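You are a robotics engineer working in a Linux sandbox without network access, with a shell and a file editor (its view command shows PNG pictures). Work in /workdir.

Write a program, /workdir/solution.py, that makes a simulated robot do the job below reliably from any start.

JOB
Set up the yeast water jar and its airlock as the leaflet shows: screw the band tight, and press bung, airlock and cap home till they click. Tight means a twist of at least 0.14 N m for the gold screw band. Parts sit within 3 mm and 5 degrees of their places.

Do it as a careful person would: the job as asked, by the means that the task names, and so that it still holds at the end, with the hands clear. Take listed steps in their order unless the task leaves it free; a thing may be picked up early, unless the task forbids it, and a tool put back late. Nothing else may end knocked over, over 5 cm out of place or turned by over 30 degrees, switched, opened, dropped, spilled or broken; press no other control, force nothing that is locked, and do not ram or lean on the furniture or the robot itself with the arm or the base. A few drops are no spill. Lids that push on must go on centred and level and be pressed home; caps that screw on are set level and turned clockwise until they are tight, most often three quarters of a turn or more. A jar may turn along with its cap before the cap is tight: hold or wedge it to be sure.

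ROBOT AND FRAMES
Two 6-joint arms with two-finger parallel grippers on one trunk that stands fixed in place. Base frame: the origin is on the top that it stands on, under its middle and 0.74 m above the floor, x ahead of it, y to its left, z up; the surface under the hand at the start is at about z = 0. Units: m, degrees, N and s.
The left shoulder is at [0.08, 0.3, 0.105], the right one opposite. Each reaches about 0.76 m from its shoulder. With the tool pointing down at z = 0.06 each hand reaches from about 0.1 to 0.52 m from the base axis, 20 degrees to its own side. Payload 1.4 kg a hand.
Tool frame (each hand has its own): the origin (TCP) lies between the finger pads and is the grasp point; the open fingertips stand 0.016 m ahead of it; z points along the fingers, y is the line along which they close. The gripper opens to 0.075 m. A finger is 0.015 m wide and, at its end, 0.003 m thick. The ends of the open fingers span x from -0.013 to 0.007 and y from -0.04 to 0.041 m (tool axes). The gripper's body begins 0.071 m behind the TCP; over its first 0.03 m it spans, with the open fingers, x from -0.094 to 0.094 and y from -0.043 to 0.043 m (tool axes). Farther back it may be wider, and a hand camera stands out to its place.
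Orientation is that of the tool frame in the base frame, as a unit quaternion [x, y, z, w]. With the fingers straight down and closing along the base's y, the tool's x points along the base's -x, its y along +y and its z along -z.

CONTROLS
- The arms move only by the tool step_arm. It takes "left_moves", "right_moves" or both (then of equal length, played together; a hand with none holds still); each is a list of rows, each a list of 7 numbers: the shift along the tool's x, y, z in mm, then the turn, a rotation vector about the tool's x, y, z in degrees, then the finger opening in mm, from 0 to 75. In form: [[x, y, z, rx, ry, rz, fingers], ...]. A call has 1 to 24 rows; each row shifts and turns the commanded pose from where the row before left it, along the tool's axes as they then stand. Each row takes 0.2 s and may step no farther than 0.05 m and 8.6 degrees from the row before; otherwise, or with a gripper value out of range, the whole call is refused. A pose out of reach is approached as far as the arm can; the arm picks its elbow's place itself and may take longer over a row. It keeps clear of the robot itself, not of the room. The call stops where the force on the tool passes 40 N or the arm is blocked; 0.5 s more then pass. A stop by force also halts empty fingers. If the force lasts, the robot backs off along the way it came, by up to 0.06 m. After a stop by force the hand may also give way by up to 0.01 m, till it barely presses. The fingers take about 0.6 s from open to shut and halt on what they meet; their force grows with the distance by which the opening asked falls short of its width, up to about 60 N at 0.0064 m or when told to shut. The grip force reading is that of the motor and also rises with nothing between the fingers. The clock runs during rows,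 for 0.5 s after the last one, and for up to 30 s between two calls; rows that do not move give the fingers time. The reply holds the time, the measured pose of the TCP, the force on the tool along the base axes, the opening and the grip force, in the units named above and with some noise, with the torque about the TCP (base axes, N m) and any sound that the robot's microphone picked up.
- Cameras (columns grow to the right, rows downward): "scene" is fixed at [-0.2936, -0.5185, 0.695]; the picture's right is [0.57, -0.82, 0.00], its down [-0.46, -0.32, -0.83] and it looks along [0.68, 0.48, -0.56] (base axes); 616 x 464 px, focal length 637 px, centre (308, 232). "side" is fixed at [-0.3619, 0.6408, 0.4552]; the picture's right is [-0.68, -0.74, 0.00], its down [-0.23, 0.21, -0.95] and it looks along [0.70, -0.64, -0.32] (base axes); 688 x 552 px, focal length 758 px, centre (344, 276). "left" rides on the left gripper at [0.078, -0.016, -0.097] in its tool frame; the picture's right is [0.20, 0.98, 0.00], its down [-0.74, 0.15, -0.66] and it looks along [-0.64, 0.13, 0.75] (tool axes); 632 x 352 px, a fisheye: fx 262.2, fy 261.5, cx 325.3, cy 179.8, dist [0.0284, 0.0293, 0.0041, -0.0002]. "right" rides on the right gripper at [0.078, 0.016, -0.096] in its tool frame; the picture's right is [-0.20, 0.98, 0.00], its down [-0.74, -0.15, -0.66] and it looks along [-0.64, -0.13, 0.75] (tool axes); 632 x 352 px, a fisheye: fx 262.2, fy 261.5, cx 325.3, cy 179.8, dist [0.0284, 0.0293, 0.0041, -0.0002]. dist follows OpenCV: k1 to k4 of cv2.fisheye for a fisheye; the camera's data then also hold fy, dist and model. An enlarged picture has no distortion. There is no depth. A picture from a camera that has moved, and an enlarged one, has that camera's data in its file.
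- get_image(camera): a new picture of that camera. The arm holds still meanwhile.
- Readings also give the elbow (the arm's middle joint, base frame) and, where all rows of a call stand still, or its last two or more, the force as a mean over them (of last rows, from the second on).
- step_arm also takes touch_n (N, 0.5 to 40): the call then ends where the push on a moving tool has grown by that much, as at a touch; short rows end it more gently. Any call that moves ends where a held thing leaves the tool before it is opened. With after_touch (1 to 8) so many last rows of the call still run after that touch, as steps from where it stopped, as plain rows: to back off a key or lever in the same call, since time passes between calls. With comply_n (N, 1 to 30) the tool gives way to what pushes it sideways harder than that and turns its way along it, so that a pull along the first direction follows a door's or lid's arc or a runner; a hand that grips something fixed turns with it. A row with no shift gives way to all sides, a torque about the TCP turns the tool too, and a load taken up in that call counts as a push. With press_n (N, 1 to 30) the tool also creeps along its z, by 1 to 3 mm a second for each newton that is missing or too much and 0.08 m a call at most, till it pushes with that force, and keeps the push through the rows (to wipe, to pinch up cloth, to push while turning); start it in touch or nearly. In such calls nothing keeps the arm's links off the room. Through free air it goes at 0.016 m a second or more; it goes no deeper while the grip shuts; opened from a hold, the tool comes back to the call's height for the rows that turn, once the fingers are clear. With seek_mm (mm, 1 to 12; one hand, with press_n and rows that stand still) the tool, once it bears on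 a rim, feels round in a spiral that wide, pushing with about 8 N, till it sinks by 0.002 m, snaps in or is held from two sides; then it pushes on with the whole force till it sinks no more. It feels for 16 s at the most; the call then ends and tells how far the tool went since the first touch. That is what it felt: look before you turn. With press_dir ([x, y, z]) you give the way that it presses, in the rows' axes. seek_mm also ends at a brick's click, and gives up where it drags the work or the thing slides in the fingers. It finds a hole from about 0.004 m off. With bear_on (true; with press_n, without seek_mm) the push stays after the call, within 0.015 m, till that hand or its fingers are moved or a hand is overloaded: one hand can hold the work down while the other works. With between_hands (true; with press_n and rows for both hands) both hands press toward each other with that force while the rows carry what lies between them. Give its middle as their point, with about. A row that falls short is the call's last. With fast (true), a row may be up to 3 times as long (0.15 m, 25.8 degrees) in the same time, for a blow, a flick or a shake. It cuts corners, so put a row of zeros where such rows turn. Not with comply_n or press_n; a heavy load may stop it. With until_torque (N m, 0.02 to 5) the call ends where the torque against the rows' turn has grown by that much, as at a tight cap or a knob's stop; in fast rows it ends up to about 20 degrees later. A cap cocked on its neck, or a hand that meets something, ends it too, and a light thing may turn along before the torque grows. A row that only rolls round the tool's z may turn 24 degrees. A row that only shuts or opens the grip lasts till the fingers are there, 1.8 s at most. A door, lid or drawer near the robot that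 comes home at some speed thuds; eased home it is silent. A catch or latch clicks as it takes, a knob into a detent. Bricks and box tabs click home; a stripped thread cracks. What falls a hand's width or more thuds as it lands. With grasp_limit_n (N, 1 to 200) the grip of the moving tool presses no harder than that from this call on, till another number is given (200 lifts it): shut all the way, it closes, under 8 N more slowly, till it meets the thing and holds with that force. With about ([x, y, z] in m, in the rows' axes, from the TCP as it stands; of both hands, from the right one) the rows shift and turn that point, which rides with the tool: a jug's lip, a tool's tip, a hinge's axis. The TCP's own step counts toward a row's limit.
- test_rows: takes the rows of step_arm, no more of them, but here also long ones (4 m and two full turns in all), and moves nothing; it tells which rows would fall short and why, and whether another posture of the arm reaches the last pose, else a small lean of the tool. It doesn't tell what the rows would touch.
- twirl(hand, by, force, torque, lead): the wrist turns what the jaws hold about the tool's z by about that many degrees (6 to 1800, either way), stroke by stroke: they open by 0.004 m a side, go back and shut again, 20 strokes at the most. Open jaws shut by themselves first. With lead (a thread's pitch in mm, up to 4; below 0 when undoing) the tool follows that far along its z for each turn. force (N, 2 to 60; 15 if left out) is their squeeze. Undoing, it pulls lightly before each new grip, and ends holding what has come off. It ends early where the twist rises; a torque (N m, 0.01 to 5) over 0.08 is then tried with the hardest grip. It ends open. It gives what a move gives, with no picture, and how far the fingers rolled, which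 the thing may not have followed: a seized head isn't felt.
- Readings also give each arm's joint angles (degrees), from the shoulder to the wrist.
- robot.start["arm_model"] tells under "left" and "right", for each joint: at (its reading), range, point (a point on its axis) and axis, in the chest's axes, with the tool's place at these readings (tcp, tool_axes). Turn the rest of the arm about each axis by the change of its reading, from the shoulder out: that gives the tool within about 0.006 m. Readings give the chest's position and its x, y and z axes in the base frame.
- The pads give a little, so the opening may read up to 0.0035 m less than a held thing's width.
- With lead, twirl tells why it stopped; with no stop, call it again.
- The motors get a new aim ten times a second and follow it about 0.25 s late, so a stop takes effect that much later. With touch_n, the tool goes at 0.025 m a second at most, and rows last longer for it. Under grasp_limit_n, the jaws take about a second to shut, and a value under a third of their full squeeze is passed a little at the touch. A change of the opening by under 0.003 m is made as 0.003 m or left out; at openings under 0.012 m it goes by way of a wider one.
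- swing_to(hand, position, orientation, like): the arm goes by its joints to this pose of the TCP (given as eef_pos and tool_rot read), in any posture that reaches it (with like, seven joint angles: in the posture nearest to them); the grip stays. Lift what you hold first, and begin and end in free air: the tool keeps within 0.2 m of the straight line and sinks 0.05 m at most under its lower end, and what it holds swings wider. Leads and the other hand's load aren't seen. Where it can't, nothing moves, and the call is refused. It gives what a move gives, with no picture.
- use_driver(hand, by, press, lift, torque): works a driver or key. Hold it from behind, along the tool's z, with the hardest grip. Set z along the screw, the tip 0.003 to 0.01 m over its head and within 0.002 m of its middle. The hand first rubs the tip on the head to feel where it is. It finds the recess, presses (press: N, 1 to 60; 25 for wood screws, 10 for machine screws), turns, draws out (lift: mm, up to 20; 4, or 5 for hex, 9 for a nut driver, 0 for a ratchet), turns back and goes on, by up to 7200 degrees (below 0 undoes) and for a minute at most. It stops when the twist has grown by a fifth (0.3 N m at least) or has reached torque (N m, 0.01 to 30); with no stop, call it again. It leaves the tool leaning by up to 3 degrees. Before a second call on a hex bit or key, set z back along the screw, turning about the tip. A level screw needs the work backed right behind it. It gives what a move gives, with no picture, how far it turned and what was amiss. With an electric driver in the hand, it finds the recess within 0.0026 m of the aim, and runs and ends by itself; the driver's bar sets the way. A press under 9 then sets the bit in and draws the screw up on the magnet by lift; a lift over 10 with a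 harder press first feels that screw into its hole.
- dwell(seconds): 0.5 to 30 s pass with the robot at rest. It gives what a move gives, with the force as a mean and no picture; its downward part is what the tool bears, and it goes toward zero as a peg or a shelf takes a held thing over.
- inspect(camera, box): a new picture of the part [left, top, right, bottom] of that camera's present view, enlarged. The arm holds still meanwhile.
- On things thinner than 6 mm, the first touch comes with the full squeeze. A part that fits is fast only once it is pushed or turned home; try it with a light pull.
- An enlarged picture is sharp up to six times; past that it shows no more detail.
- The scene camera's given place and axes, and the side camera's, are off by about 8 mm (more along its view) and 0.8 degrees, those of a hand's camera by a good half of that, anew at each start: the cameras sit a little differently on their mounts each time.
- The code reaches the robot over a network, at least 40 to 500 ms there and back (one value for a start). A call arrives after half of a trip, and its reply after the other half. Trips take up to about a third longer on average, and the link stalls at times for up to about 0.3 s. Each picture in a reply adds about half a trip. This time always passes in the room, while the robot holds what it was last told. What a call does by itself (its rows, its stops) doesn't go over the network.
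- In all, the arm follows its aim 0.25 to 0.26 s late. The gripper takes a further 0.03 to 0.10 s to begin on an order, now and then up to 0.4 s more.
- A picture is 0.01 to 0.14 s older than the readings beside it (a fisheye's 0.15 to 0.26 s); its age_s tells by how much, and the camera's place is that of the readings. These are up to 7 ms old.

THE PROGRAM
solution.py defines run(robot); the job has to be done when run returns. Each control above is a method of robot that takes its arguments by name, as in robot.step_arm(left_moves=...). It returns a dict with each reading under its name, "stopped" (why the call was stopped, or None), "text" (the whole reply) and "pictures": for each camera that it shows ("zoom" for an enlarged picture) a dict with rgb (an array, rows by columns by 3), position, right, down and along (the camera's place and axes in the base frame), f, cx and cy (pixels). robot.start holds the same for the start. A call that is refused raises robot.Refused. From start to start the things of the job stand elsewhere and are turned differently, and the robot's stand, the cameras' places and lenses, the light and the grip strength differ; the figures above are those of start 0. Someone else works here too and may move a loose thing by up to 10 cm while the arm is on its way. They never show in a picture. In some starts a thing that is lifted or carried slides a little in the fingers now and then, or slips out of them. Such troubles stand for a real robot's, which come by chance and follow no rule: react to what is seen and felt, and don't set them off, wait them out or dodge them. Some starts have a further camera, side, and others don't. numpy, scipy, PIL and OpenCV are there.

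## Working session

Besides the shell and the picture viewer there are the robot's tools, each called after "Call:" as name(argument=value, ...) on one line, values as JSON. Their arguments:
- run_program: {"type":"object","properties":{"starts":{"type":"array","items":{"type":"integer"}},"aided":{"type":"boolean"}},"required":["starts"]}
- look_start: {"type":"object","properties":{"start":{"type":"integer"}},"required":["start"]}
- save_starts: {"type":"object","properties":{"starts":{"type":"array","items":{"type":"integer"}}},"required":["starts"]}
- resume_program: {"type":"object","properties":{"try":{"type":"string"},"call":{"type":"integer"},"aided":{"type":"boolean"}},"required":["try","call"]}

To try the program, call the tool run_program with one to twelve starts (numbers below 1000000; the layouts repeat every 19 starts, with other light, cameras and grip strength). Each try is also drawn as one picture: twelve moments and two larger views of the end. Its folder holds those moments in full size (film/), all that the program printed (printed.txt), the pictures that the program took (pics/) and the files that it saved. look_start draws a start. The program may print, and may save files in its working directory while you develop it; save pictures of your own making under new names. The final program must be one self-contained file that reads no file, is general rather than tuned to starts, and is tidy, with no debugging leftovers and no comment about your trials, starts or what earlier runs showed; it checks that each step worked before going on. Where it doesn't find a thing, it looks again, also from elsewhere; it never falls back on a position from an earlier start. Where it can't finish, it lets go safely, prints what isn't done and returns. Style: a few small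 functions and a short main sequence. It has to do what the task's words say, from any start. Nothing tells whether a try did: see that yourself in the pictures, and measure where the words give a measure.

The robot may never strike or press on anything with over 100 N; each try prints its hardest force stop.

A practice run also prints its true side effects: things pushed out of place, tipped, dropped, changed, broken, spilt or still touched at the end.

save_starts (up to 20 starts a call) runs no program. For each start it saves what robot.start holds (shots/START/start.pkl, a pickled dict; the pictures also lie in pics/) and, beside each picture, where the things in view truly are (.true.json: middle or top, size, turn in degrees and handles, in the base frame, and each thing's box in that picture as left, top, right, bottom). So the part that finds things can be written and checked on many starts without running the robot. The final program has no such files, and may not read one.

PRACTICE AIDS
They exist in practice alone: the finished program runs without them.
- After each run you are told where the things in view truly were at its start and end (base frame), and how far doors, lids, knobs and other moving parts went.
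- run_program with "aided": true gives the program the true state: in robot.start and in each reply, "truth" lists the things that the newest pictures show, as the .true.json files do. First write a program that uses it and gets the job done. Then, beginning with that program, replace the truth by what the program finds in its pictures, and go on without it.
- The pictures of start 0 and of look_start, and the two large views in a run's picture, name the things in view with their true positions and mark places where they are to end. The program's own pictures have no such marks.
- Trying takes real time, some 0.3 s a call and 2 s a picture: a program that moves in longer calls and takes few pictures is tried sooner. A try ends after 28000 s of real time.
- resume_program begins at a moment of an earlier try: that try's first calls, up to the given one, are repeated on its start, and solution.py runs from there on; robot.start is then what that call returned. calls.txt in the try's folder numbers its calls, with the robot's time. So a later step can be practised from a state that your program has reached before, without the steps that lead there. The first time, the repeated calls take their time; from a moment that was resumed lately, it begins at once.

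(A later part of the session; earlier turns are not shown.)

```bash
cd /workdir; cat src/c_see.py src/d_cell.py
```

```text
# ---------------------------------------------------------------- outlines in pictures

def camera_pose(picture):
    axes = np.array([picture['right'], picture['down'], picture['along']]).T
    return pose(Rotation.from_matrix(axes).as_matrix(), picture['position'])


class View:
    """A picture with its camera's pose, and the hand that took it."""

    def __init__(self, picture, T, arm=None):
        self.rgb, self.pose, self.arm = picture['rgb'], T, arm
        self.f = np.array([picture['f'], picture.get('fy', picture['f'])])
        self.centre, self.size = np.array([picture['cx'], picture['cy']]), np.array(self.rgb.shape[1::-1])
        self.fisheye = [*picture['dist'][::-1], 1] if picture.get('model') == 'fisheye' else None
        if arm:
            self.q, self.slack, self.gap = arm.q.copy(), arm.slack.copy(), arm.gap
            self.smooth, self.blurred = cv2.GaussianBlur(self.rgb.astype(np.float32) / 255, (0, 0), 0.8), {}

    def project(self, points):
        local = (points - self.pose[:3, 3]) @ self.pose[:3, :3]
        if self.fisheye is None:
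            return self.centre + self.f * local[..., :2] / np.maximum(local[..., 2:], 1e-3)
        angle = np.arctan2(norm(local[..., :2], axis=-1, keepdims=True), local[..., 2:])
        return self.centre + self.f * unit(local[..., :2]) * angle * np.polyval(self.fisheye, angle ** 2)

    def covers(self, pixels):
        inside = ((pixels > 4) & (pixels < self.size - 4)).all(-1)
        return inside if self.fisheye is None else inside & (norm(pixels - self.centre, axis=-1) < 300)

    def sample(self, image, pixels):
        flat = (pixels - 0.5).astype(np.float32).reshape(-1, 1, 2)
        parts = [cv2.remap(image, flat[i:i + 30000], None, cv2.INTER_LINEAR, borderMode=cv2.BORDER_REPLICATE)
                 for i in range(0, len(flat), 30000)]
        return np.concatenate(parts).reshape(pixels.shape[:-1] + image.shape[2:])


class Thing:
    """A thing shaped by a closed profile of (radius, height, core) in mm: a square core, grown by the radius."""

    def __init__(self, name, profile, clear=False, faint=(), long=1.0, weight=0.0):
        self.name, self.clear, self.faint, self.weight = name, clear, faint, weight
        self.profile = np.array([(*corner, 0)[:3] for corner in profile], float) * MM
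        self.stretch = np.array([1, long])
        self.rounding, _, self.core = self.profile[(self.profile[:, 0] + self.profile[:, 2]).argmax()]
        self.radius, self.height = self.rounding + self.core, self.profile[:, 1].max()
        self.middle = UP * self.height / 2
        self.least = 0.27 if clear else 0.38        # the share of its outline that must lie on edges
        self.pose, self.squash = None, np.ones(3)

    def centre(self):
        return apply(self.pose, self.middle)

    def radial(self, points, core):
        d = np.abs(points[..., :2]) - np.asarray(core)[..., None] * self.stretch
        return norm(np.maximum(d, 0), axis=-1) + np.minimum(d.max(-1), 0)

    def distance(self, points):
        """Roughly how far points lie outside the thing's hull."""
        local = apply(inv(self.pose), points)
        return np.maximum(self.radial(local, self.core) - self.rounding, np.abs(local[..., 2] - self.middle[2]) - self.middle[2])

    def contains(self, points):
        near = self.distance(points) < 0
        local = apply(inv(self.pose), points[near]) / self.squash
        inside = np.zeros(len(local), bool)
        for a, b in zip(self.profile, np.roll(self.profile, -1, 0)):
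            if a[1] != b[1]:
                t = (local[:, 2] - a[1]) / (b[1] - a[1])
                inside ^= (t >= 0) & (t < 1) & (self.radial(local, a[2] + t * (b[2] - a[2])) < a[0] + t * (b[0] - a[0]) - 1e-4)
        near[near] = inside
        return near

    def outline(self, eye, step):
        """Points on the thing's edges and contours as seen from the eye, and their directions (own frame)."""
        points, directions, eye = [], [], eye / self.squash
        along = lambda length: (np.arange(int(length / step + 0.3)) + 0.5)[:, None] / max(int(length / step + 0.3), 1)
        for i, ((r, z, c), (r2, z2, c2)) in enumerate(zip(self.profile, np.roll(self.profile, -1, 0))):
            for quarter in range(4) if r + c > 0 else ():
                R = turn(2, quarter * np.pi / 2)
                corner, other = (np.r_[(R @ v)[:2] * self.stretch, 0] for v in ([1, 1, 0], [1, -1, 0]))
                if i not in self.faint:
                    angle = (quarter + along(r * np.pi / 2)[:, 0]) * np.pi / 2
                    ring, side = turn(2, angle), along(c * norm(corner - other))
                    points += [c * corner + r * ring[:, :, 0] + z * UP, c * (other + side * (corner - other)) + r * R[:, 0] + z * UP]
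                    directions += [ring[:, :, 1], 0 * side + R[:, 1]]
                if z != z2 and r2 + c2 > 0:
                    sight = eye - c * corner
                    graze = (r + (r2 - r) * (eye[2] - z) / (z2 - z)) / norm(sight[:2])
                    for out in turn(2, heading(sight) + np.array([-1, 1]) * np.arccos(np.clip(graze, -1, 1)))[:, :, 0]:
                        if abs(graze) < 1 and (out * corner >= 0).all() or r == r2 == 0:
                            a, b, t = c * corner + r * out + z * UP, c2 * corner + r2 * out + z2 * UP, along(abs(z2 - z))
                            points.append(a + t * (b - a))
                            directions.append(0 * t + unit(b - a))
        return np.vstack(points) * self.squash, np.vstack(directions) * self.squash


def unhidden(eye, points, things=(), hands=()):
    """Which points the eye sees past these things and grippers (pose, gap)."""
    reach = np.r_[np.arange(0.6, 20, 0.8), np.arange(20, 140, 3)][:, None] * MM
    rays = points[:, None] + unit(eye - points)[:, None] * reach
    seen = np.ones(len(points), bool)
    for thing in things:
        if not thing.clear:
            seen &= ~thing.contains(rays).any(1)
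    for T, gap in hands:
        rays = points[:, None] + (eye - points)[:, None] * np.r_[np.linspace(0, 0.1, 12), np.linspace(0.12, 0.9, 50)][:, None]
        seen &= hand_distance(apply(inv(T), rays), gap).min(1) > 1 * MM
    return seen


def visible_outline(view, thing, others=(), hands=(), spacing=7):
    eye = view.pose[:3, 3]
    points, directions = thing.outline(apply(inv(thing.pose), eye), spacing * norm(eye - thing.centre()) / view.f[0])
    keep = view.covers(view.project(apply(thing.pose, points)))
    own = (view.pose @ inv(view.arm.eye()), view.gap)
    keep[keep] = unhidden(eye, apply(thing.pose, points[keep]), {thing, *others}, [own, *hands])
    return points[keep], directions[keep]


def in_picture(view, T, points, directions):
    """The pixels of outline points, and the outline's normals there."""
    pixels = view.project(apply(T, points))
    along = unit(view.project(apply(T, points + 1e-4 * directions)) - pixels)
    return pixels, along[..., ::-1] * [-1, 1]


def contrast(a, b):
    """The step between two colours, with a change of hue counting for more than one of shade."""
    step = (a - b) / ((a + b) / 2 + 0.16)
    shade = step.mean(-1)
    return np.sqrt(shade ** 2 + 4 * ((step - shade[..., None]) ** 2).sum(-1))


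def nearest_edges(view, pixels, normals, reach):
    """How far along each normal the picture has an edge, and how clear that is."""
    s = np.arange(-reach - 1, reach + 1.01, 0.5)
    lines = pixels[:, None] + s[:, None] * normals[:, None]
    colours = sum(view.sample(view.smooth, lines + side * normals[:, None, ::-1] * [1, -1]) for side in (-2, 0, 2)) / 3
    strength = contrast(colours[:, 2:], colours[:, :-2])
    before, at, after, s = strength[:, :-2], strength[:, 1:-1], strength[:, 2:], s[2:-2]
    peak = np.where((at >= before) & (at > after) & (at > 0.006), at, 0)
    best = np.arange(len(pixels)), (peak / (peak + 0.03) * np.exp(-1.4 * (s / reach) ** 2)).argmax(1)
    offset = s[best[1]] + 0.25 * (before - after)[best] / np.minimum((before - 2 * at + after)[best], -1e-9)
    return np.where(peak[best] > 0, offset, 0), (peak[best] / (peak[best] + 0.02)) ** 2


def sensitivity(view, T, world, normals):
    """How the outline's pixels move along their normals with a twist of the frame T."""
    pixels = view.project(world)
    pull = np.stack([((view.project(world + 1e-6 * axis) - pixels) * normals).sum(1) for axis in np.eye(3)], 1) / 1e-6
    return np.c_[pull @ T[:3, :3], np.cross(world - T[:3, 3], pull) @ T[:3, :3]]


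def fit(views, things, free, others=(), hands=(), reaches=(10, 7, 5, 3, 2, 2)):
    """Lays the things' outlines on the pictures' edges by moving the things and views in free (item: spread).
    Returns the share of each thing's outline that lies on an edge."""
    items, first = list(free), [item.pose for item in free]
    prior = np.concatenate(list(free.values())) ** -2.0
    for count, reach in enumerate(reaches):
        if count % 3 == 0:
            outlines = [(view, thing, *visible_outline(view, thing, [*things, *others], hands)) for view in views for thing in things]
            outlines = [outline for outline in outlines if len(outline[2])]
            if not outlines:
                return np.zeros(len(things))
        rows = []
        for view, thing, points, directions in outlines:
            pixels, normals = in_picture(view, thing.pose, points, directions)
            J = [sensitivity(view, item.pose, apply(thing.pose, points), normals) * (1 if item is thing else -1)
                 if item in (thing, view) else np.zeros((len(points), 6)) for item in items]
            rows.append((np.hstack(J), *nearest_edges(view, pixels, normals, reach), np.full(len(points), things.index(thing))))
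        J, offset, clarity, owner = map(np.concatenate, zip(*rows))
        moved = np.concatenate([untwist(inv(T) @ item.pose) for T, item in zip(first, items)])
        step = np.zeros(len(prior))
        for scale in reach / np.array([1, 2, 4, 4, 5]):
            weight = clarity / (1 + ((J @ step - offset) / scale) ** 2) ** 2 / scale ** 2
            step = np.linalg.solve(J.T @ (J * weight[:, None]) + np.diag(prior), J.T @ (weight * offset) - prior * moved)
        for item, x in zip(items, step.reshape(-1, 6)):
            item.pose = item.pose @ twist(x)
    hit = (np.abs(J @ step - offset) < 0.8) & (clarity > 0.1)
    return np.array([hit[owner == k].sum() / max((owner == k).sum(), 10) for k in range(len(things))])


def edge_votes(view, thing, shifts, blur, others, hands):
    """How many points of the thing's outline meet an edge at each shift, and how many were tried."""
    points, directions = visible_outline(view, thing, others, hands, spacing=4 * blur)
    pick = random.permutation(len(points))[:160]
    if not len(pick):
        return np.zeros(len(shifts)), 0
    if blur not in view.blurred:
        view.blurred[blur] = cv2.GaussianBlur(view.smooth, (0, 0), blur)
    pixels, normals = in_picture(view, shifted(thing.pose, shifts), points[pick], directions[pick])
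    across, along = (contrast(*(view.sample(view.blurred[blur], pixels + side * blur * n) for side in (-1, 1))) ** 2
                     for n in (normals, normals[..., ::-1] * [1, -1]))
    return (np.maximum((across - along) / (across + along + 0.03 ** 2), 0) ** 2 * view.covers(pixels)).sum(1), len(pick)


def search(views, thing, poses, shifts, blur, others=(), hands=()):
    """Each pose at the shift where the thing's outline meets the most edges, best first."""
    found = []
    for thing.pose in poses:
        votes, count = map(sum, zip(*[edge_votes(view, thing, shifts, blur, others, hands) for view in views]))
        found.append((votes.max() / max(count, 20), shifted(thing.pose, shifts[votes.argmax()])))
    return [T for _, T in sorted(found, key=lambda entry: -entry[0])]


def locate(views, thing, poses, shifts, blur, freedom, others=(), hands=(), tries=4):
    """Fits the thing from the likeliest poses and keeps the best fit. Returns the share of its outline on edges."""
    fits = []
    for thing.pose in search(views, thing, poses, shifts, blur, others, hands)[:tries]:
        reaches = np.r_[np.geomspace(4 * blur, 3, 7), 2, 2]
        fits.append((fit(views, [thing], {thing: freedom}, others, hands, reaches)[0], thing.pose))
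    share, thing.pose = max(fits, key=lambda entry: entry[0])
    return share


def sideways(view, point, reach, step):
    """Shifts of a point across the line of sight."""
    ahead = unit(point - view.pose[:3, 3])
    across = unit(np.cross(ahead, UP))
    return grid(*[np.arange(-reach, reach + 1e-6, step)] * 2) @ [across, np.cross(ahead, across)]


# ---------------------------------------------------------------- the things

def make_things():
    """Shapes stand on z = 0, as in the finished jar. Colours are log(red/green), log(blue/green) against the board."""
    things = [
        Thing('board', [(0, 0), (1, 0, 169), (1, 12, 169), (0, 12)], faint=[1], long=419 / 169),
        Thing('rest', [(0, 0), (2, 0, 33), (2, 22, 33), (5.5, 22), (5.5, 2), (0, 2)], faint=[1]),
        Thing('stand', [(0, 0), (12.5, 0, 52.5), (12.5, 40, 52.5), (0, 40, 29.73), (0, 12.5, 29.73), (0, 12.5)], faint=[1]),
        Thing('jar', [(0, 2.5), (4.1, 2.5, 21.1), (4.1, 87, 21.1), (0, 87), (0, 0), (7, 0, 20.3), (8.5, 1.5, 20.3), (8.5, 95, 20.3),
                      (23.4, 105), (23.4, 126), (19.5, 126), (19.5, 105), (0, 105)], clear=True, faint=[5], weight=3.5),
        Thing('strainer', [(0, 0), (18, 0), (18.8, 0.8), (18.8, 23.4), (22.5, 23.4), (23.25, 24.2), (23.25, 28.2), (22.45, 29),
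                           (17.3, 29), (16.5, 28.2), (16.5, 2), (0, 2)]),
        Thing('disc', [(9, 0), (15, 0), (15.8, 0.8), (15.8, 6.2), (23, 6.2), (23, 8.7), (13.5, 8.7), (13.5, 19.2), (12.7, 20),
                       (9.8, 20), (9, 19.2)]),
        Thing('band', [(24, 0), (27.5, 0), (28.4, 0.9), (28.5, 20), (28.1, 20.5), (18.3, 20.5), (18, 20.1), (18, 18), (24, 18)]),
        Thing('bung', [(5, 0), (8, 0), (8.8, 0.8), (8.8, 12), (13.2, 12), (14, 12.8), (14, 22.2), (13.2, 23), (6.2, 23), (5, 22)]),
        Thing('airlock', [(0, 0), (4.1, 0), (4.9, 0.8), (4.9, 19), (19, 19), (19, 22.6), (19, 75), (17, 75), (17, 22.6), (5, 22.6),
                          (5, 58.1), (4.1, 59), (0, 59)], clear=True, faint=[8]),
        Thing('float', [(10.5, 0), (11.2, 0), (12, 0.8), (12, 33.6), (10.6, 35), (0, 35), (0, 33), (10.5, 33)]),
        Thing('cap', [(19.5, 0), (22, 0), (22.55, 0.6), (22.55, 11), (21.5, 12), (0, 12), (0, 10), (19.5, 10)])]
    return {thing.name: thing for thing in things}


COLOURS = {'stand': (-0.3, 0.3, -0.09), 'rest': (0.19, -0.23, -0.06), 'band': (0.23, -0.45, -0.18), 'jar': (0.3, -0.18, -0.2),
           'strainer': (-0.4, -0.24, -0.1), 'cap': (-0.58, 0.71, -0.15), 'float': (0.13, -0.9, -0.11), 'bung': (0.69, -0.03, -0.22),
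           'airlock': (-0.1, 0.13, -0.05), 'disc': (-0.07, 0.14, 0.01)}


# ---------------------------------------------------------------- keeping clear

def hand_spheres(gap):
    """The gripper as (x, y, z, radius) in the tool frame."""
    finger = [(x, side * (gap / 2 / MM + y), z, 0)
              for z, back, thick in [(16, -4, 3), (8, -11, 4), (0, -17, 6), (-12, -27, 10), (-25, -38, 14), (-40, -55, 19), (-55, -94, 25)]
              for x in np.linspace(back, 7, int((7 - back) / 12) + 2) for y in (0, thick) for side in (-1, 1)]
    palm = [(x, y, -73, 15) for x in np.linspace(-82, -5, 5) for y in np.linspace(-1, 1, 5) * (12 + gap / 2 / MM)]
    return np.array(finger + palm + [(-44, 0, z, 32) for z in (-105, -135, -165)] + [(35, 0, -102, 20), (75, 0, -100, 30)]) * MM


LINK_SPHERES = [(0, 0, -70, 65), (0, 0, 0, 60), (1, 0, 70, 45), (1, 0, 135, 45), (1, 0, 200, 45), (2, 0, 0, 55),
                (2, -55, 40, 50), (2, -60, 110, 45), (2, -60, 180, 45), (3, 0, 0, 50), (3, -60, 74, 40)]


def arm_spheres(arm, q, gap, ignore=()):
    """Middles and radii of spheres that fill the links, the gripper and what it holds."""
    frames, hand = arm.frames(q), hand_spheres(gap)
    if arm.held and arm.held not in ignore:
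        rings = grid(np.arange(8) * np.pi / 4, np.linspace(0, arm.held.height, 4))
        out = turn(2, rings[:, 0])[:, :, 0]
        load = out * arm.held.rounding + np.round(out) * arm.held.core + rings[:, 1:] * UP
        hand = np.vstack([hand, np.c_[apply(arm.grip, load), np.zeros(len(load))]])
    links = [apply(frames[i], np.array([[x, 0, z]]) * MM) for i, x, z, _ in LINK_SPHERES]
    return np.concatenate([*links, apply(frames[6], hand[:, :3])], -2), np.r_[np.array(LINK_SPHERES)[:, 3] * MM, hand[:, 3]]


class Cell:
    """The two arms and what is known about the things."""

    def __init__(self, robot):
        self.arms = [Arm(robot, 'left'), Arm(robot, 'right')]
        self.things, self.troubles = make_things(), (Trouble, ValueError, robot.Refused)
        self.searching, self.stack, self.views = True, [self.stand], []

    def __getattr__(self, name):
        return self.things[name]

    def other(self, arm):
        return self.arms[arm is self.arms[0]]

    def standing(self, *but):
        held = [arm.held for arm in self.arms]
        return [thing for thing in self.things.values() if thing.pose is not None and thing not in (*held, *but)]

    def hiding(self, thing):
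        return self.standing(self.board, *(self.stack if thing is self.stand else [thing]))

    def loose(self):
        return [self.things[name] for name in COLOURS if self.things[name] not in [*self.stack, *[arm.held for arm in self.arms]]]

    def hands(self):
        return [(arm.tool(), arm.gap) for arm in self.arms]

    def clearance(self, arm, q, gap=None, ignore=(), other_q=None):
        """The least distance between the arm at q (one or many) and everything else."""
        points, radii = arm_spheres(arm, q, arm.gap if gap is None else gap, ignore)
        root, points, root_radii, radii = points[..., :5, :], points[..., 7:, :], radii[:5], radii[7:]
        x, y, z = np.moveaxis(points, -1, 0)
        gaps = [z - 0.14 * self.searching, np.hypot(x + 0.03, y) - 0.08] + [thing.distance(points) for thing in self.standing(*ignore)]
        if self.board.pose is None:
            gaps.append(0.89 * (0.5 * z + 0.49 - x))
        else:
            far, side, _ = np.moveaxis(apply(inv(self.board.pose), points) - [0.175, 0, 0], -1, 0)
            gaps += [0.89 * (0.5 * z - far), np.maximum(0.44 - np.abs(side), z - 0.14)]      # leaflet, things beside the board
        other, other_radii = arm_spheres(self.other(arm), self.other(arm).q if other_q is None else other_q, 75 * MM)
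        coarse = (other_radii > 0) | (np.arange(len(other)) % 5 == 0)
        squares = (points ** 2).sum(-1)[..., None] - 2 * points @ other[coarse].T + (other[coarse] ** 2).sum(-1)
        gaps.append((np.sqrt(np.abs(squares)) - other_radii[coarse]).min(-1) - 20 * MM)
        own = (norm(points[..., 4:, None, :] - root[..., None, :, :], axis=-1) - root_radii).min(-1) - radii[4:]
        return np.minimum((np.min(gaps, 0) - radii).min(-1), own.min(-1))

    def passable(self, arm, a, b, margin):
        """Whether the joints can go straight from a to b; close to an end, its own clearance will do."""
        travel = 0.45 * np.abs(b - a)[:4].sum() + 0.15 * np.abs(b - a)[4:].sum()
        t = np.linspace(0, 1, int(travel / 0.02) + 3)
        path = a + t[:, None] * (b - a)
        if arm.held is self.jar and (arm.tool(path) @ arm.grip)[:, 2, 2].min() < np.cos(12 * DEG):
            return False
        gaps = self.clearance(arm, path)
        return (gaps > np.minimum(margin, np.minimum(gaps[0] + 0.1 * travel * t, gaps[-1] + 0.1 * travel * (1 - t)) - 1e-3)).all()

    def waypoints(self, arm, goal, count):
        """Postures high up and about the way to the goal, nearest first."""
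        T = arm.tool(arm.q + random.uniform(-0.1, 1.1, (count, 1)) * (goal - arm.q))
        out = (T[:, :3, 3] - arm.base[:3, 3]) * [1, 1, 0]
        p = T[:, :3, 3] + UP * random.uniform(0, 0.2, (count, 1)) + out * random.uniform(-0.4, 0.1, (count, 1))
        tilt = np.arccos(-T[:, 2, 2]) + random.uniform(-10, 30, count) * DEG
        R = aimed(heading(T[:, :3, 1]) - np.pi / 2, tilt)
        if arm.held is self.jar:
            R = turn(2, heading(T[:, :3, 1]) - heading(arm.tool()[:3, 1])) @ arm.tool()[:3, :3]
        q = arm.joints(pose(R, p))
        if arm.held is not self.jar:
            folded = random.uniform([0, -35, 70, 30, -30, -30], [0, 15, 110, 85, 30, 30], (count // 4, 6)) * DEG
            q[::4] = folded + [1, 0, 0, 0, 0.3, 0.7] * (arm.q + random.uniform(-0.2, 1.2, (count // 4, 1)) * (goal - arm.q))
        q = q[room(q) > 2 * DEG]
        q = q[self.clearance(arm, q) > 25 * MM]
        return q[np.argsort(effort(q - arm.q) + effort(q - goal))]

    def route(self, arm, goal):
        for margin in (20 * MM, 10 * MM):
            if self.passable(arm, arm.q, goal, margin):
                return [goal]
            first, last = [], []
            vias = self.waypoints(arm, goal, 600)
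            for via in [*vias[:30], *random.permutation(vias[30:])[:50]]:
                ends = self.passable(arm, arm.q, via, margin), self.passable(arm, via, goal, margin)
                if all(ends):
                    return [via, goal]
                first, last = first + [via] * int(ends[0]), last + [via] * int(ends[1])
            for a in first[:8]:
                for b in last[:8]:
                    if self.passable(arm, a, b, margin):
                        return [a, b, goal]
        raise Blocked(f'the {arm.side} arm has no free way')

    def travel(self, arm, goal):
        for q in self.route(arm, goal):
            arm.go(q, 0.5 if arm.held is self.jar else 0.8)

    def travel_to_any(self, arm, goals):
        """Goes to one of these postures, the earlier the better."""
        for goal in [*goals[:4], *random.permutation(goals[4:])[:8]]:
            with suppress(Blocked):
                return self.travel(arm, goal)
        raise Blocked(f'the {arm.side} camera cannot get a view')

    def park(self, arm):
        if effort(arm.q - parked(arm)) > 0.2:
            self.travel(arm, parked(arm))

    def viewpoints(self, arm, point, distances, elevations, count=20000):
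        """Postures whose camera has the point ahead of the fingers, and the camera's places."""
        pick = lambda low, high: random.uniform(low, high, count)
        R = aimed(heading(point - arm.base[:3, 3]) + pick(-80, 80) * DEG, pick(-15, 70) * DEG) @ turn(2, pick(-40, 40) * DEG)
        sight = unit(np.c_[pick(-0.45, 0.45), pick(-0.45, -0.2), np.ones(count)]) * pick(*distances)[:, None]
        T = pose(R, point - (R @ apply(arm.eye(), sight)[..., None])[..., 0])
        q, eyes = arm.joints(T), (T @ arm.eye())[:, :3, 3]
        elevation = np.arcsin(unit(eyes - point)[:, 2]) / DEG
        keep = (room(q) > 4 * DEG) & (elevation > elevations[0]) & (elevation < elevations[1])
        q, eyes = q[keep][:400], eyes[keep][:400]
        keep = self.clearance(arm, q) > 25 * MM if len(q) else []
        return q[keep], eyes[keep]


def effort(change):
    return norm(change * [2, 2, 2, 1, 1, 0.5], axis=-1)


def parked(arm):
    return posture(arm, 0.25, 0.25, 45, 45, 25)


def posture(arm, reach, height, bearing, head, tilt):
    """Joints for a TCP at this reach and height; bearing and heading (degrees) count toward the arm's own side."""
    p = arm.base[:3, 3] * [1, 1, 0] + turn(2, arm.sign * bearing * DEG) @ [reach, 0, height]
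    return arm.joints(pose(aimed(arm.sign * head * DEG, tilt * DEG), p))
```

```bash
cd /workdir; cat src/e_find.py
```

```text
# ---------------------------------------------------------------- finding things

def seen_colours(view, points, things=()):
    """The colours at these points (two hues and a shade, all as logarithms), and which of them the picture shows."""
    pixels, eye = view.project(points), view.pose[:3, 3]
    logs = np.log(view.sample(view.smooth, pixels) + 0.03)
    seen = view.covers(pixels) & (logs.max(-1) > np.log(0.11))
    rays = eye + unit(points[seen] - eye)[:, None] * np.arange(0.06, 0.17, 0.004)[:, None]
    seen[seen] = hand_distance(apply(view.arm.eye() @ inv(view.pose), rays), view.gap).min(1) > 3 * MM
    for thing in things:
        rays = points[seen, None] + unit(eye - points[seen])[:, None] * np.arange(-0.02, 0.16, 0.008)[:, None]
        seen[seen] = thing.distance(rays).min(1) > 0
    return np.c_[logs[:, [0, 2]] - logs[:, 1:2], 0.25 * logs.mean(1)], seen


def wood_colour(views):
    middle = grid(np.arange(0.24, 0.46, 0.01), np.arange(-0.2, 0.35, 0.01), [BOARD_TOP])
    return np.median(np.vstack([colours[seen] for colours, seen in (seen_colours(view, middle) for view in views)]), 0)


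def colour_patches(cell, thing, xs, ys, height):
    """How much each place of the grid looks like the middle of a patch of the thing's colour and size."""
    points, colour = grid(xs, ys, [BOARD_TOP + height]), np.array(COLOURS[thing.name])
    votes, weights = np.zeros(len(points)), np.full(len(points), 2.0)
    for view in cell.views:
        colours, seen = seen_colours(view, points, cell.hiding(thing))
        weight = seen / norm(points - view.pose[:3, 3], axis=1) ** 2
        votes += weight * np.exp(-(norm(colours - view.arm.wood - colour, axis=1) / (0.05 + 0.25 * norm(colour))) ** 2)
        weights += weight
    size = min(thing.radius, 0.05) / (xs[1] - xs[0])
    near, wide = (cv2.GaussianBlur((votes / weights).reshape(len(xs), -1), (0, 0), size * k).ravel() for k in (0.6, 1.8))
    return near - wide


def colour_spots(cell, thing):
    """The likeliest places of the thing by its colour, best first."""
    xs, ys = np.arange(0.07, 0.6, 4 * MM), np.arange(-0.55, 0.65, 4 * MM)
    heights = (0.02, 0.06) if thing is cell.jar else (min(0.7 * thing.height, 1.3 * thing.radius),)
    score = np.min([colour_patches(cell, thing, xs, ys, height) for height in heights], 0)
    points, spots = grid(xs, ys, [0]), []
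    if cell.board.pose is not None:
        score *= np.interp(cell.board.distance(points + UP * BOARD_TOP / 2), [0, 0.02], [1, 0.7])
        score[apply(inv(cell.board.pose), points)[:, 0] > 0.19] = 0
    enough = max(0.01, 0.4 * score.max())
    while len(spots) < 4 and score.max() > enough:
        spots.append(points[score.argmax()])
        score[norm(points - spots[-1], axis=1) < 2 * min(thing.radius, 0.05) + 0.01] = 0
    return spots


def overview(cell, arm):
    """Pictures of the whole board from one arm; each time after the first from other places."""
    views, vary = [], (arm.wood is not None) * np.array([0.03, 0.02, 12, 15, 6])
    for place in [(0.15, 0.18, -10, 25, 30), (0.18, 0.19, 10, -40, 25), (0.15, 0.18, -45, -35, 25), (0.3, 0.18, -65, -40, 35)]:
        choices = np.array([posture(arm, *place + vary * random.uniform([0, 0, -1, -1, 0], 1)) for _ in range(20)])
        with suppress(Blocked):
            cell.travel_to_any(arm, choices[(room(choices) > 0) & (cell.clearance(arm, choices) > 5 * MM)])
            views.append(arm.look())
    if arm.wood is None:
        arm.wood = wood_colour(views)
    return views


def look_around(cell):
    cell.views = []
    for arm in cell.arms:
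        cell.park(cell.other(arm))
        cell.views += overview(cell, arm)


def find_board(cell):
    poses = pose(p=grid([0.29, 0.35, 0.41], np.arange(-0.12, 0.25, 0.06), [0]))
    shifts = grid(*[np.arange(-32, 33, 4)] * 2, [0]) * MM
    locate(cell.views, cell.board, poses, shifts, 2, spread([20, 20, 1], [0.2, 0.2, 3]), cell.standing(), tries=2)


def resting(cell, thing, spot, tilt, yaws):
    """The thing's poses with its middle over the spot, on whatever is flat there."""
    low = np.min(np.cos(tilt) * (thing.profile[:, 1] - thing.middle[2]) - np.sin(tilt) * thing.profile[:, 0])
    flats = [flat for flat in (cell.board, cell.stand) if flat is not thing and flat.radial(apply(inv(flat.pose), spot), flat.core) < 0]
    floor = sum(flat.height for flat in flats)
    return pose(turn(2, np.array(yaws) * DEG) @ turn(1, tilt), spot + (floor - low) * UP) @ pose(p=-thing.middle)


def resting_poses(cell, thing, spot):
    """The ways in which the thing may stand, lie or lean: their poses, how freely they vary and how likely they are."""
    if thing.core:
        return [(resting(cell, thing, spot, 0, range(0, 90, 6)), spread([6, 6, 2], [1, 1, 6]), 1)]
    lying = np.concatenate([resting(cell, thing, spot, tilt * DEG, range(0, 360, 12)) for tilt in ((90, 45) if thing.clear else (90,))])
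    return [(resting(cell, thing, spot, 0, [0]), spread([6, 6, 2], 2), 1), (lying, spread(3, 8), 0.95),
            (resting(cell, thing, spot, np.pi, [0]), spread([6, 6, 2], 2), 0.8)]


def aim_camera(cell, arm, point, size, elevations):
    """Brings the arm's camera to where nothing hides the point."""
    q, eyes = cell.viewpoints(arm, point, (0.22, 0.4), elevations)
    rays = point + unit(eyes - point)[:, None] * np.arange(0.02, 0.25, 0.01)[:, None]
    hidden = sum(thing.distance(rays).min(1) < size / 4 for thing in cell.standing(cell.board))
    cell.travel_to_any(arm, q[np.argsort(hidden + 4 * norm(eyes - point, axis=1) + random.uniform(0, 0.1, len(q)) + 0.1 * effort(q - arm.q))])


def close_view(cell, point, size):
    """An enlarged picture of the point, from the nearest arm that can see it."""
    for arm in sorted(cell.arms, key=lambda arm: norm(arm.base[:3, 3] - point)):
        with suppress(Blocked):
            cell.park(cell.other(arm))
            aim_camera(cell, arm, point, size, (35, 75))
            return arm.look(point, size)
    raise Blocked('no camera can get a close view')


def field(thing):
    return np.hypot(thing.height, 2 * thing.radius) + 45 * MM


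def examine(cell, thing, spot):
    """Takes a close look at the spot. Returns how well the thing's outline fits there, and its pose."""
    view = close_view(cell, spot + UP * (BOARD_TOP + min(thing.height / 2, 2 * thing.radius)), field(thing) + 15 * MM)
    reach = 12 * MM + thing.height / 6
    shifts, fits = grid(*[np.arange(-reach, reach, reach / 14)] * 2, [0]), []
    for poses, freedom, odds in resting_poses(cell, thing, spot):
        share = locate([view], thing, poses, shifts, 5, freedom, cell.hiding(thing), tries=min(len(poses), 5))
        fits.append((odds * share, thing.pose))
    note('spot', thing.name, spot[:2] / MM, np.array([f[0] for f in fits]))
    thing.pose = None
    return max(fits, key=lambda entry: entry[0])


def likely_spots(cell, thing, was):
    """Where the thing was, then the spots of its colour, then those that are seen from elsewhere."""
    if was is not None:
        yield apply(was, thing.middle) * [1, 1, 0]
    for attempt in range(3):
        if attempt or was is not None:
            look_around(cell)
        yield from colour_spots(cell, thing)


def find(cell, thing):
    """Examines the likely spots until the thing's outline fits beyond doubt, else keeps the best fit."""
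    was, thing.pose, cell.searching, fits = thing.pose, None, True, [(0, None)]
    for spot in likely_spots(cell, thing, was):
        with suppress(Blocked):
            fits.append(examine(cell, thing, spot))
        if fits[-1][0] > 1.5 * thing.least:
            break
    share, T = max(fits, key=lambda entry: entry[0])
    if share < 1.15 * thing.least:
        raise Trouble(f'the {thing.name} cannot be found')
    thing.pose, cell.searching = T, False


def find_stack(cell):
    """Finds the stand again; if it has been moved, so has all that is on it."""
    was = cell.stand.pose
    try:
        find(cell, cell.stand)
        moved = untwist(squared(inv(was) @ cell.stand.pose)) * [1, 1, 0, 0, 0, 1]
    finally:
        cell.stand.pose = was
    note('stand moved', moved / spread(1, 1))
    if (np.abs(moved) > spread(4, 3)).any():
        for thing in cell.stack:
            thing.pose = was @ twist(moved) @ inv(was) @ thing.pose


def sight_stand(view, stand, rough):
    """Where this view has the stand, in the camera's frame; rough says that its place is known only roughly."""
    known = stand.pose
    poses = [shifted(known @ pose(turn(2, yaw * DEG)), depth * MM * view.pose[:3, 2])
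             for yaw in (np.arange(-45, 45, 6) if rough else (-3, 0, 3)) for depth in (-24, -12, 0, 12, 24)]
    shifts = sideways(view, stand.centre(), *((0.04, 0.004) if rough else (0.024, 0.002)))
    share = locate([view], stand, poses, shifts, 4, spread(20, 5), tries=5)
    found, stand.pose = stand.pose, known
    return inv(view.pose) @ found if share > 0.66 else None


def adjust_arms(cell, sights):
    """Finds the arms' errors and the stand's place that explain the sights best. Returns the worst misfit."""
    stand = cell.stand.pose

    def misfits(x):
        placed, out = stand @ twist(np.array([*x[48:50], 0, 0, 0, x[50]])), []
        for arm, errors in zip(cell.arms, x[:48].reshape(2, -1) * ERROR_SPREAD):
            if any(view.arm is arm for view, _ in sights):
                q, slack, seen = map(np.array, zip(*[(view.q, view.slack, T) for view, T in sights if view.arm is arm]))
                off = inv(placed) @ arm.frames(q, errors, slack)[6] @ arm.eye(errors) @ seen
                out.append(untwist(squared(off) @ pose(p=0.04 * UP)) - np.r_[0.04 * UP, 0, 0, 0])
        return np.r_[(np.vstack(out) / spread(0.4, 0.12)).ravel(), x[:48]]

    solved = least_squares(misfits, np.r_[np.concatenate([arm.errors / ERROR_SPREAD for arm in cell.arms]), 0, 0, 0])
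    for arm, errors in zip(cell.arms, solved.x[:48].reshape(2, -1) * ERROR_SPREAD):
        arm.errors = errors
    cell.stand.pose = stand @ twist(np.array([*solved.x[48:50], 0, 0, 0, solved.x[50]]))
    return np.abs(solved.fun[:-48]).max()


def squared(T):
    """The pose turned about its own z by the quarter turns that bring it nearest to no turn."""
    angle = heading(T[..., :3, 0])
    return T @ pose(turn(2, wrap(angle, np.pi / 2) - angle))


def calibrate(cell, arm, sights, count=7):
    """Views the stand from postures that differ as much as they can."""
    tried, known = [], 0
    while known < count:
        if len(tried) > known + 2 + min(known, 3):
            raise Trouble('the stand is not where it seemed to be')
        q, _ = cell.viewpoints(arm, cell.stand.centre(), (0.22, 0.35), (30, 80))
        novelty = np.min([norm((q - old) * [2, 2, 2, 1, 1.5, 0.7], axis=1) for old in tried], 0) if len(tried) > 1 else 0
        cell.travel_to_any(arm, q[np.argsort(0.15 * effort(q - arm.q) - novelty + random.uniform(0, 0.02, len(q)))])
        tried.append(arm.q)
        view = arm.look(cell.stand.centre(), 0.28 if known < 2 else 0.21)
        seen = sight_stand(view, cell.stand, not known)
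        misfit = None
        if seen is not None:
            misfit = adjust_arms(cell, [*sights, (view, seen)])
            if misfit < 6:
                sights.append((view, seen))
                known += 1
            else:
                adjust_arms(cell, sights)
        note('sight', arm.side, misfit)


def rise(cell):
    for arm in cell.arms:
        T = arm.tool()
        arm.go(arm.joints(pose(T[:3, :3] @ turn(1, -12 * DEG), [*T[:2, 3], 0.19])), 0.6)
        cell.park(arm)
        arm.synchronise()


def find_stand(cell):
    """Calibrates both arms on the stand, and takes their pictures of the board."""
    for attempt in range(4):
        with suppress(Trouble):
            cell.stand.pose, cell.views, sights = None, [], []
            for arm in cell.arms:
                cell.park(cell.other(arm))
                cell.views += overview(cell, arm)
                spots = colour_spots(cell, cell.stand) if not sights else None
                if spots:
                    cell.stand.pose = pose(p=spots[attempt // 2 % len(spots)] + BOARD_TOP * UP)
                if cell.stand.pose is None:
                    raise Trouble('no stand in sight')
                calibrate(cell, arm, sights)
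            for view in cell.views:
                view.pose = view.arm.frames(view.q, slack=view.slack)[6] @ view.arm.eye()
            return
    raise Trouble('the stand cannot be found')


def survey(cell):
    find_stand(cell)
    find_board(cell)
    note('board', cell.board.pose[:3, 3] / MM)
    for thing in cell.loose():
        with suppress(Trouble):
            find(cell, thing)


def note(*a):
    print(*[np.round(x, 2) if isinstance(x, (float, np.ndarray)) else x for x in a])
```

```bash
cd /workdir; cat src/f_pick.py
```

```text
# ---------------------------------------------------------------- picking up

APPROACHES = [(8, 0, 1), (4, 0, 2), (3, 2, 3.5), (3, -2, 3.5)]      # room beside the part, offset from it (mm), risk


class Step:
    """How a part is held and put on its base. Heights (mm) are those of its foot on the base: where it enters,
    where it is let go and where it sits. The pad point (x, z) grips its axis at one of the grip heights."""

    def __init__(self, part, base, heights, grip_heights, width, pad, tilts, squeeze, push=0, screwed=False):
        self.part, self.base, self.squeeze, self.push, self.screwed = part, base, squeeze, push, screwed
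        self.entry, self.release, self.seat = np.array(heights) * MM
        self.grip_heights, self.width = np.array(grip_heights) * MM, width * MM
        self.pad, self.tilts = np.array([pad[0], 0, pad[1]]) * MM, np.array(tilts) * DEG
        self.back = pose(p=-UP * (45 * MM + part.height - self.grip_heights[0]))
        self.spins = np.arange(0, 360, 90 if part.core else 6) * DEG
        self.fast, self.brought, self.share = not (push or screwed), False, 0

    def grip(self, tilt, height):
        R = aimed(0, tilt)
        return inv(pose(R, height * UP - R @ self.pad))

    def over_base(self, height, spin=0.0):
        return self.base.pose @ pose(turn(2, spin), height * UP)

    def misplacement(self):
        """How far the part is from its seat: sideways, in height and in tilt."""
        T = inv(self.base.pose) @ self.part.pose
        return norm(T[:2, 3]), T[2, 3] - self.seat, np.arccos(min(T[2, 2], 1))

    def entered(self):
        if self.part.pose is None:
            return False
        aside, high, tilt = self.misplacement()
        return aside < 6 * MM and -6 * MM < high < self.entry - self.seat - 2.5 * MM and tilt < 12 * DEG

    def done(self):
        return self.fast and self.entered() and (np.abs(self.misplacement()) < [2.6 * MM, 2.6 * MM, 4.5 * DEG]).all()

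    def from_above(self):
        """The step for taking the part again where it has entered, to push harder."""
        step = copy(self)
        if self.tilts.min() < 0:
            step.grip_heights, step.pad = [self.part.height - 8 * MM], np.array([3, 0, 15]) * MM
            step.tilts, step.back = np.arange(5, 41, 5) * DEG, pose(p=-UP * 50 * MM)
        return step


def make_steps(cell):
    low, steep = np.arange(5, 41, 5), np.r_[-90:-29:5, 30:91:5]
    return [Step(cell.jar, cell.stand, (40, 12.5, 12.5), [80], 57.6, (0, 5), np.arange(25, 81, 5), 40),
            Step(cell.strainer, cell.jar, (126, 109.5, 102.6), [21], 46.5, (3, 15), low, 15),
            Step(cell.disc, cell.strainer, (29, 22.8, 22.8), [13.5], 27, (3, 15), low, 25),
            Step(cell.band, cell.disc, (8.7, -2.5, -8.6), [8], 57, (3, 15), low, 25, screwed=True),
            Step(cell.bung, cell.disc, (20, 8, 8), [16.5], 28, (3, 15), low, 8, push=22),
            Step(cell.airlock, cell.bung, (23, 4, 4), [52, 65, 38], 38, (0, 8), steep, 15, push=24),
            Step(cell.float, cell.airlock, (75, 53, 26), [31], 24, (3, 11), np.r_[low[:5], steep], 15),
            Step(cell.cap, cell.airlock, (75, 65, 65), [5.5], 45, (3, 15), low, 15, push=22)]


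def strain(q):
    """How awkward a posture is; infinite out of reach."""
    cost = (8 * DEG / room(q)) ** 2 + (q[..., 4] / (45 * DEG)) ** 2 + (q[..., 5] / (110 * DEG)) ** 2 + (35 * DEG / q[..., 2]) ** 4
    return np.where(room(q) > 1.5 * DEG, cost, np.inf)


def hold_costs(cell, arm, step, tools, gap, push=0):
    """What speaks against each of these tool poses for taking or leaving the part."""
    q = arm.joints(np.stack([tools, tools @ step.back, shifted(tools, 40 * MM * UP)]))
    pushing = q[0] + arm.yielding(q[0], -push * UP, (0, 0, 0))
    cost = strain(np.concatenate([q, [pushing]])).mean(0) + (arm.overreach(q[0], pushing) / 0.12) ** 2
    able = np.isfinite(cost)
    for ignore, wanted in [((step.part,), 1 * MM), ((step.part, cell.board), 6 * MM)] if able.any() else ():
        free = cell.clearance(arm, q[:2, able], gap, ignore, parked(cell.other(arm))).min(0)
        cost[able] += np.where(free > 0.3 * MM, wanted / free, np.inf)
    return cost


def plan_grasp(cell, step, start, goals, push, tilts):
    """The arm, opening, grip and spin that suit best for taking the part from the start to one of the goals."""
    best = (np.inf, None)
    for rank, height in enumerate(step.grip_heights):
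        for arm in cell.arms if best[0] > 9 + rank else ():
            for tilt in tilts:
                grip = step.grip(tilt, height)
                there = hold_costs(cell, arm, step, goals @ inv(grip), step.width + 8 * MM, push)
                cost = there.min() + ((abs(tilt) - 25 * DEG) / (50 * DEG)) ** 2 + rank / 2 + step.screwed * 20 / (1 + np.isfinite(there).sum())
                for margin, aside, risk in APPROACHES:
                    if cost + risk < best[0]:
                        opening, off_centre = step.width + 2 * margin * MM, shifted(grip, [0, aside * MM, 0])
                        here = hold_costs(cell, arm, step, start @ pose(turn(2, step.spins)) @ inv(off_centre), opening)
                        if cost + risk + here.min() < best[0]:
                            best = (cost + risk + here.min(), (arm, opening, off_centre, step.spins[here.argmin()]), tilt / DEG, height / MM, aside)
    note('plan', step.part.name, best[0], *([best[1][0].side, best[1][1] / MM, *best[2:]] if best[1] else []))
    return best[:2]


def plan_fitting(cell, step, start):
    return plan_grasp(cell, step, start, step.over_base(step.release, step.spins), step.push, step.tilts)


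def holds(arm, step):
    return -7 * MM < arm.gap - step.width < 1.5 * MM


def take(cell, step, arm, opening, grip, spin):
    """Closes the fingers on the part, after a close look at it."""
    part = step.part
    grasp = lambda: part.pose @ pose(turn(2, spin)) @ inv(grip)
    cell.park(cell.other(arm))
    arm.jaws(75 * MM)
    cell.travel(arm, arm.joints(grasp() @ step.back))
    view, expected = arm.look(part.centre(), field(part)), part.pose
    share = locate([view], part, [expected], sideways(view, part.centre(), 12 * MM, 0.8 * MM), 3, spread(5, 3), cell.standing())
    note('pregrasp', share, untwist(inv(expected) @ part.pose) / spread(1, 1), arm.q / DEG)
    SHOW([view], [part], cell)
    if share < 1.15 * part.least:
        part.pose = expected
        raise Trouble(f'the {part.name} is not where it was')
    arm.opening, arm.at_part = opening, True
    arm.go(arm.joints(grasp() @ step.back))
    arm.go(arm.joints(shifted(grasp(), 2 * MM * UP)), 0.25)
    arm.settle(grasp(), np.eye(4), 0.9 * MM)
    arm.jaws(0, step.squeeze)
    arm.relax()
    note('gripped', arm.gap / MM, untwist(inv(grasp()) @ arm.tool()) / spread(1, 1))
    if not holds(arm, step):
        raise Trouble(f'the {part.name} is not between the fingers')
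    arm.held, arm.grip = part, inv(arm.tool()) @ part.pose @ pose(turn(2, spin))
    arm.grip[1, 3] -= apply(arm.grip, UP * apply(inv(grip), step.pad)[2])[1]        # the jaws centre it


def lift(arm):
    arm.go(arm.joints(shifted(arm.tool(), 40 * MM * UP)), 0.3)


def carry(cell, arm, step, goals, height, push=0):
    """Brings the held part this high over the best of the goals, and returns that."""
    costs = hold_costs(cell, arm, step, goals @ inv(arm.grip), arm.gap, push)
    if not np.isfinite(costs.min()):
        raise Blocked(f'the {step.part.name} cannot be set there as it is held')
    goal = goals[costs.argmin()]
    cell.travel(arm, arm.joints(shifted(goal, (height + 10 * MM) * UP) @ inv(arm.grip)))
    arm.go(arm.joints(shifted(goal, height * UP) @ inv(arm.grip)), 0.3)
    return goal


def let_go(arm, step):
    """Takes the push off, opens the fingers and draws them back."""
    arm.play(arm.glide(arm.aim, arm.q, 0.3))
    if arm.held:
        step.part.pose, step.part.squash[1], arm.held = arm.tool() @ arm.grip, 1, None
    arm.jaws(max(arm.gap, step.width) + 16 * MM)
    arm.at_part = False
    arm.go(arm.joints(arm.tool() @ step.back), 0.3)


def free_places(cell, step):
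    """Poses in which to put the part down, the roomiest and handiest first."""
    part = step.part
    spots = apply(cell.board.pose, grid(np.arange(-0.12, 0.1, 0.02), np.arange(-0.36, 0.37, 0.02), [BOARD_TOP])) * [1, 1, 0]
    space = np.min([thing.distance(spots + 0.02 * UP) for thing in cell.standing(cell.board, part)], 0)
    cost = np.where(space > part.height / 2 + 15 * MM, 0.01 / np.clip(space, 1e-3, 0.1), np.inf) + norm(spots - [0.3, 0, 0], axis=1)
    for _ in range(6):
        spot = spots[cost.argmin()]
        if np.isfinite(cost.min()):
            tilt, yaws = (np.pi / 2, range(0, 360, 45)) if part is cell.airlock else (0, [0])
            yield from resting(cell, part, spot, tilt, yaws)
        cost[norm(spots - spot, axis=1) < 0.07] = np.inf


def put_down(cell, arm, step, place):
    goal = carry(cell, arm, step, place @ pose(turn(2, step.spins)), 20 * MM)
    for height in (6 * MM, 0, -3 * MM):
        arm.settle(shifted(goal, height * UP), arm.grip, 2 * MM, tries=3)
    let_go(arm, step)
    step.part.pose = goal


def set_aside(cell, arm, step):
    for place in free_places(cell, step):
        with suppress(Blocked):
            return put_down(cell, arm, step, place)
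    raise Trouble(f'there is no place for the {step.part.name}')


def plan_relay(cell, step, limit):
    """A grasp and a place for the part from which it is easier to fit, if both cost less than the limit."""
    for place in free_places(cell, step):
        if plan_fitting(cell, step, place)[0] < min(limit, 10):
            cost, plan = plan_grasp(cell, step, step.part.pose, place @ pose(turn(2, step.spins)), 0, step.tilts)
            if cost < limit:
                return plan, place
    return None, None


def pick(cell, step):
    """Lifts the part, by way of a better place if it lies awkwardly. Returns the arm that has it."""
    cost, plan = plan_fitting(cell, step, step.part.pose)
    detour, place = plan_relay(cell, step, cost - 3) if cost > 13 else (None, None)
    if detour:
        take(cell, step, *detour)
        lift(detour[0])
        put_down(cell, detour[0], step, place)
        cost, plan = plan_fitting(cell, step, step.part.pose)
    if not plan:
        raise Trouble(f'no hand can take the {step.part.name} as it lies')
    take(cell, step, *plan)
    lift(plan[0])
    return plan[0]


def take_again(cell, step):
    """Grips the part where it has entered its base. Returns the arm that has it."""
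    _, plan = plan_fitting(cell, step, step.part.pose)
    if not plan:
        raise Trouble(f'no hand can take the {step.part.name} on the jar')
    take(cell, step, *plan)
    return plan[0]
```

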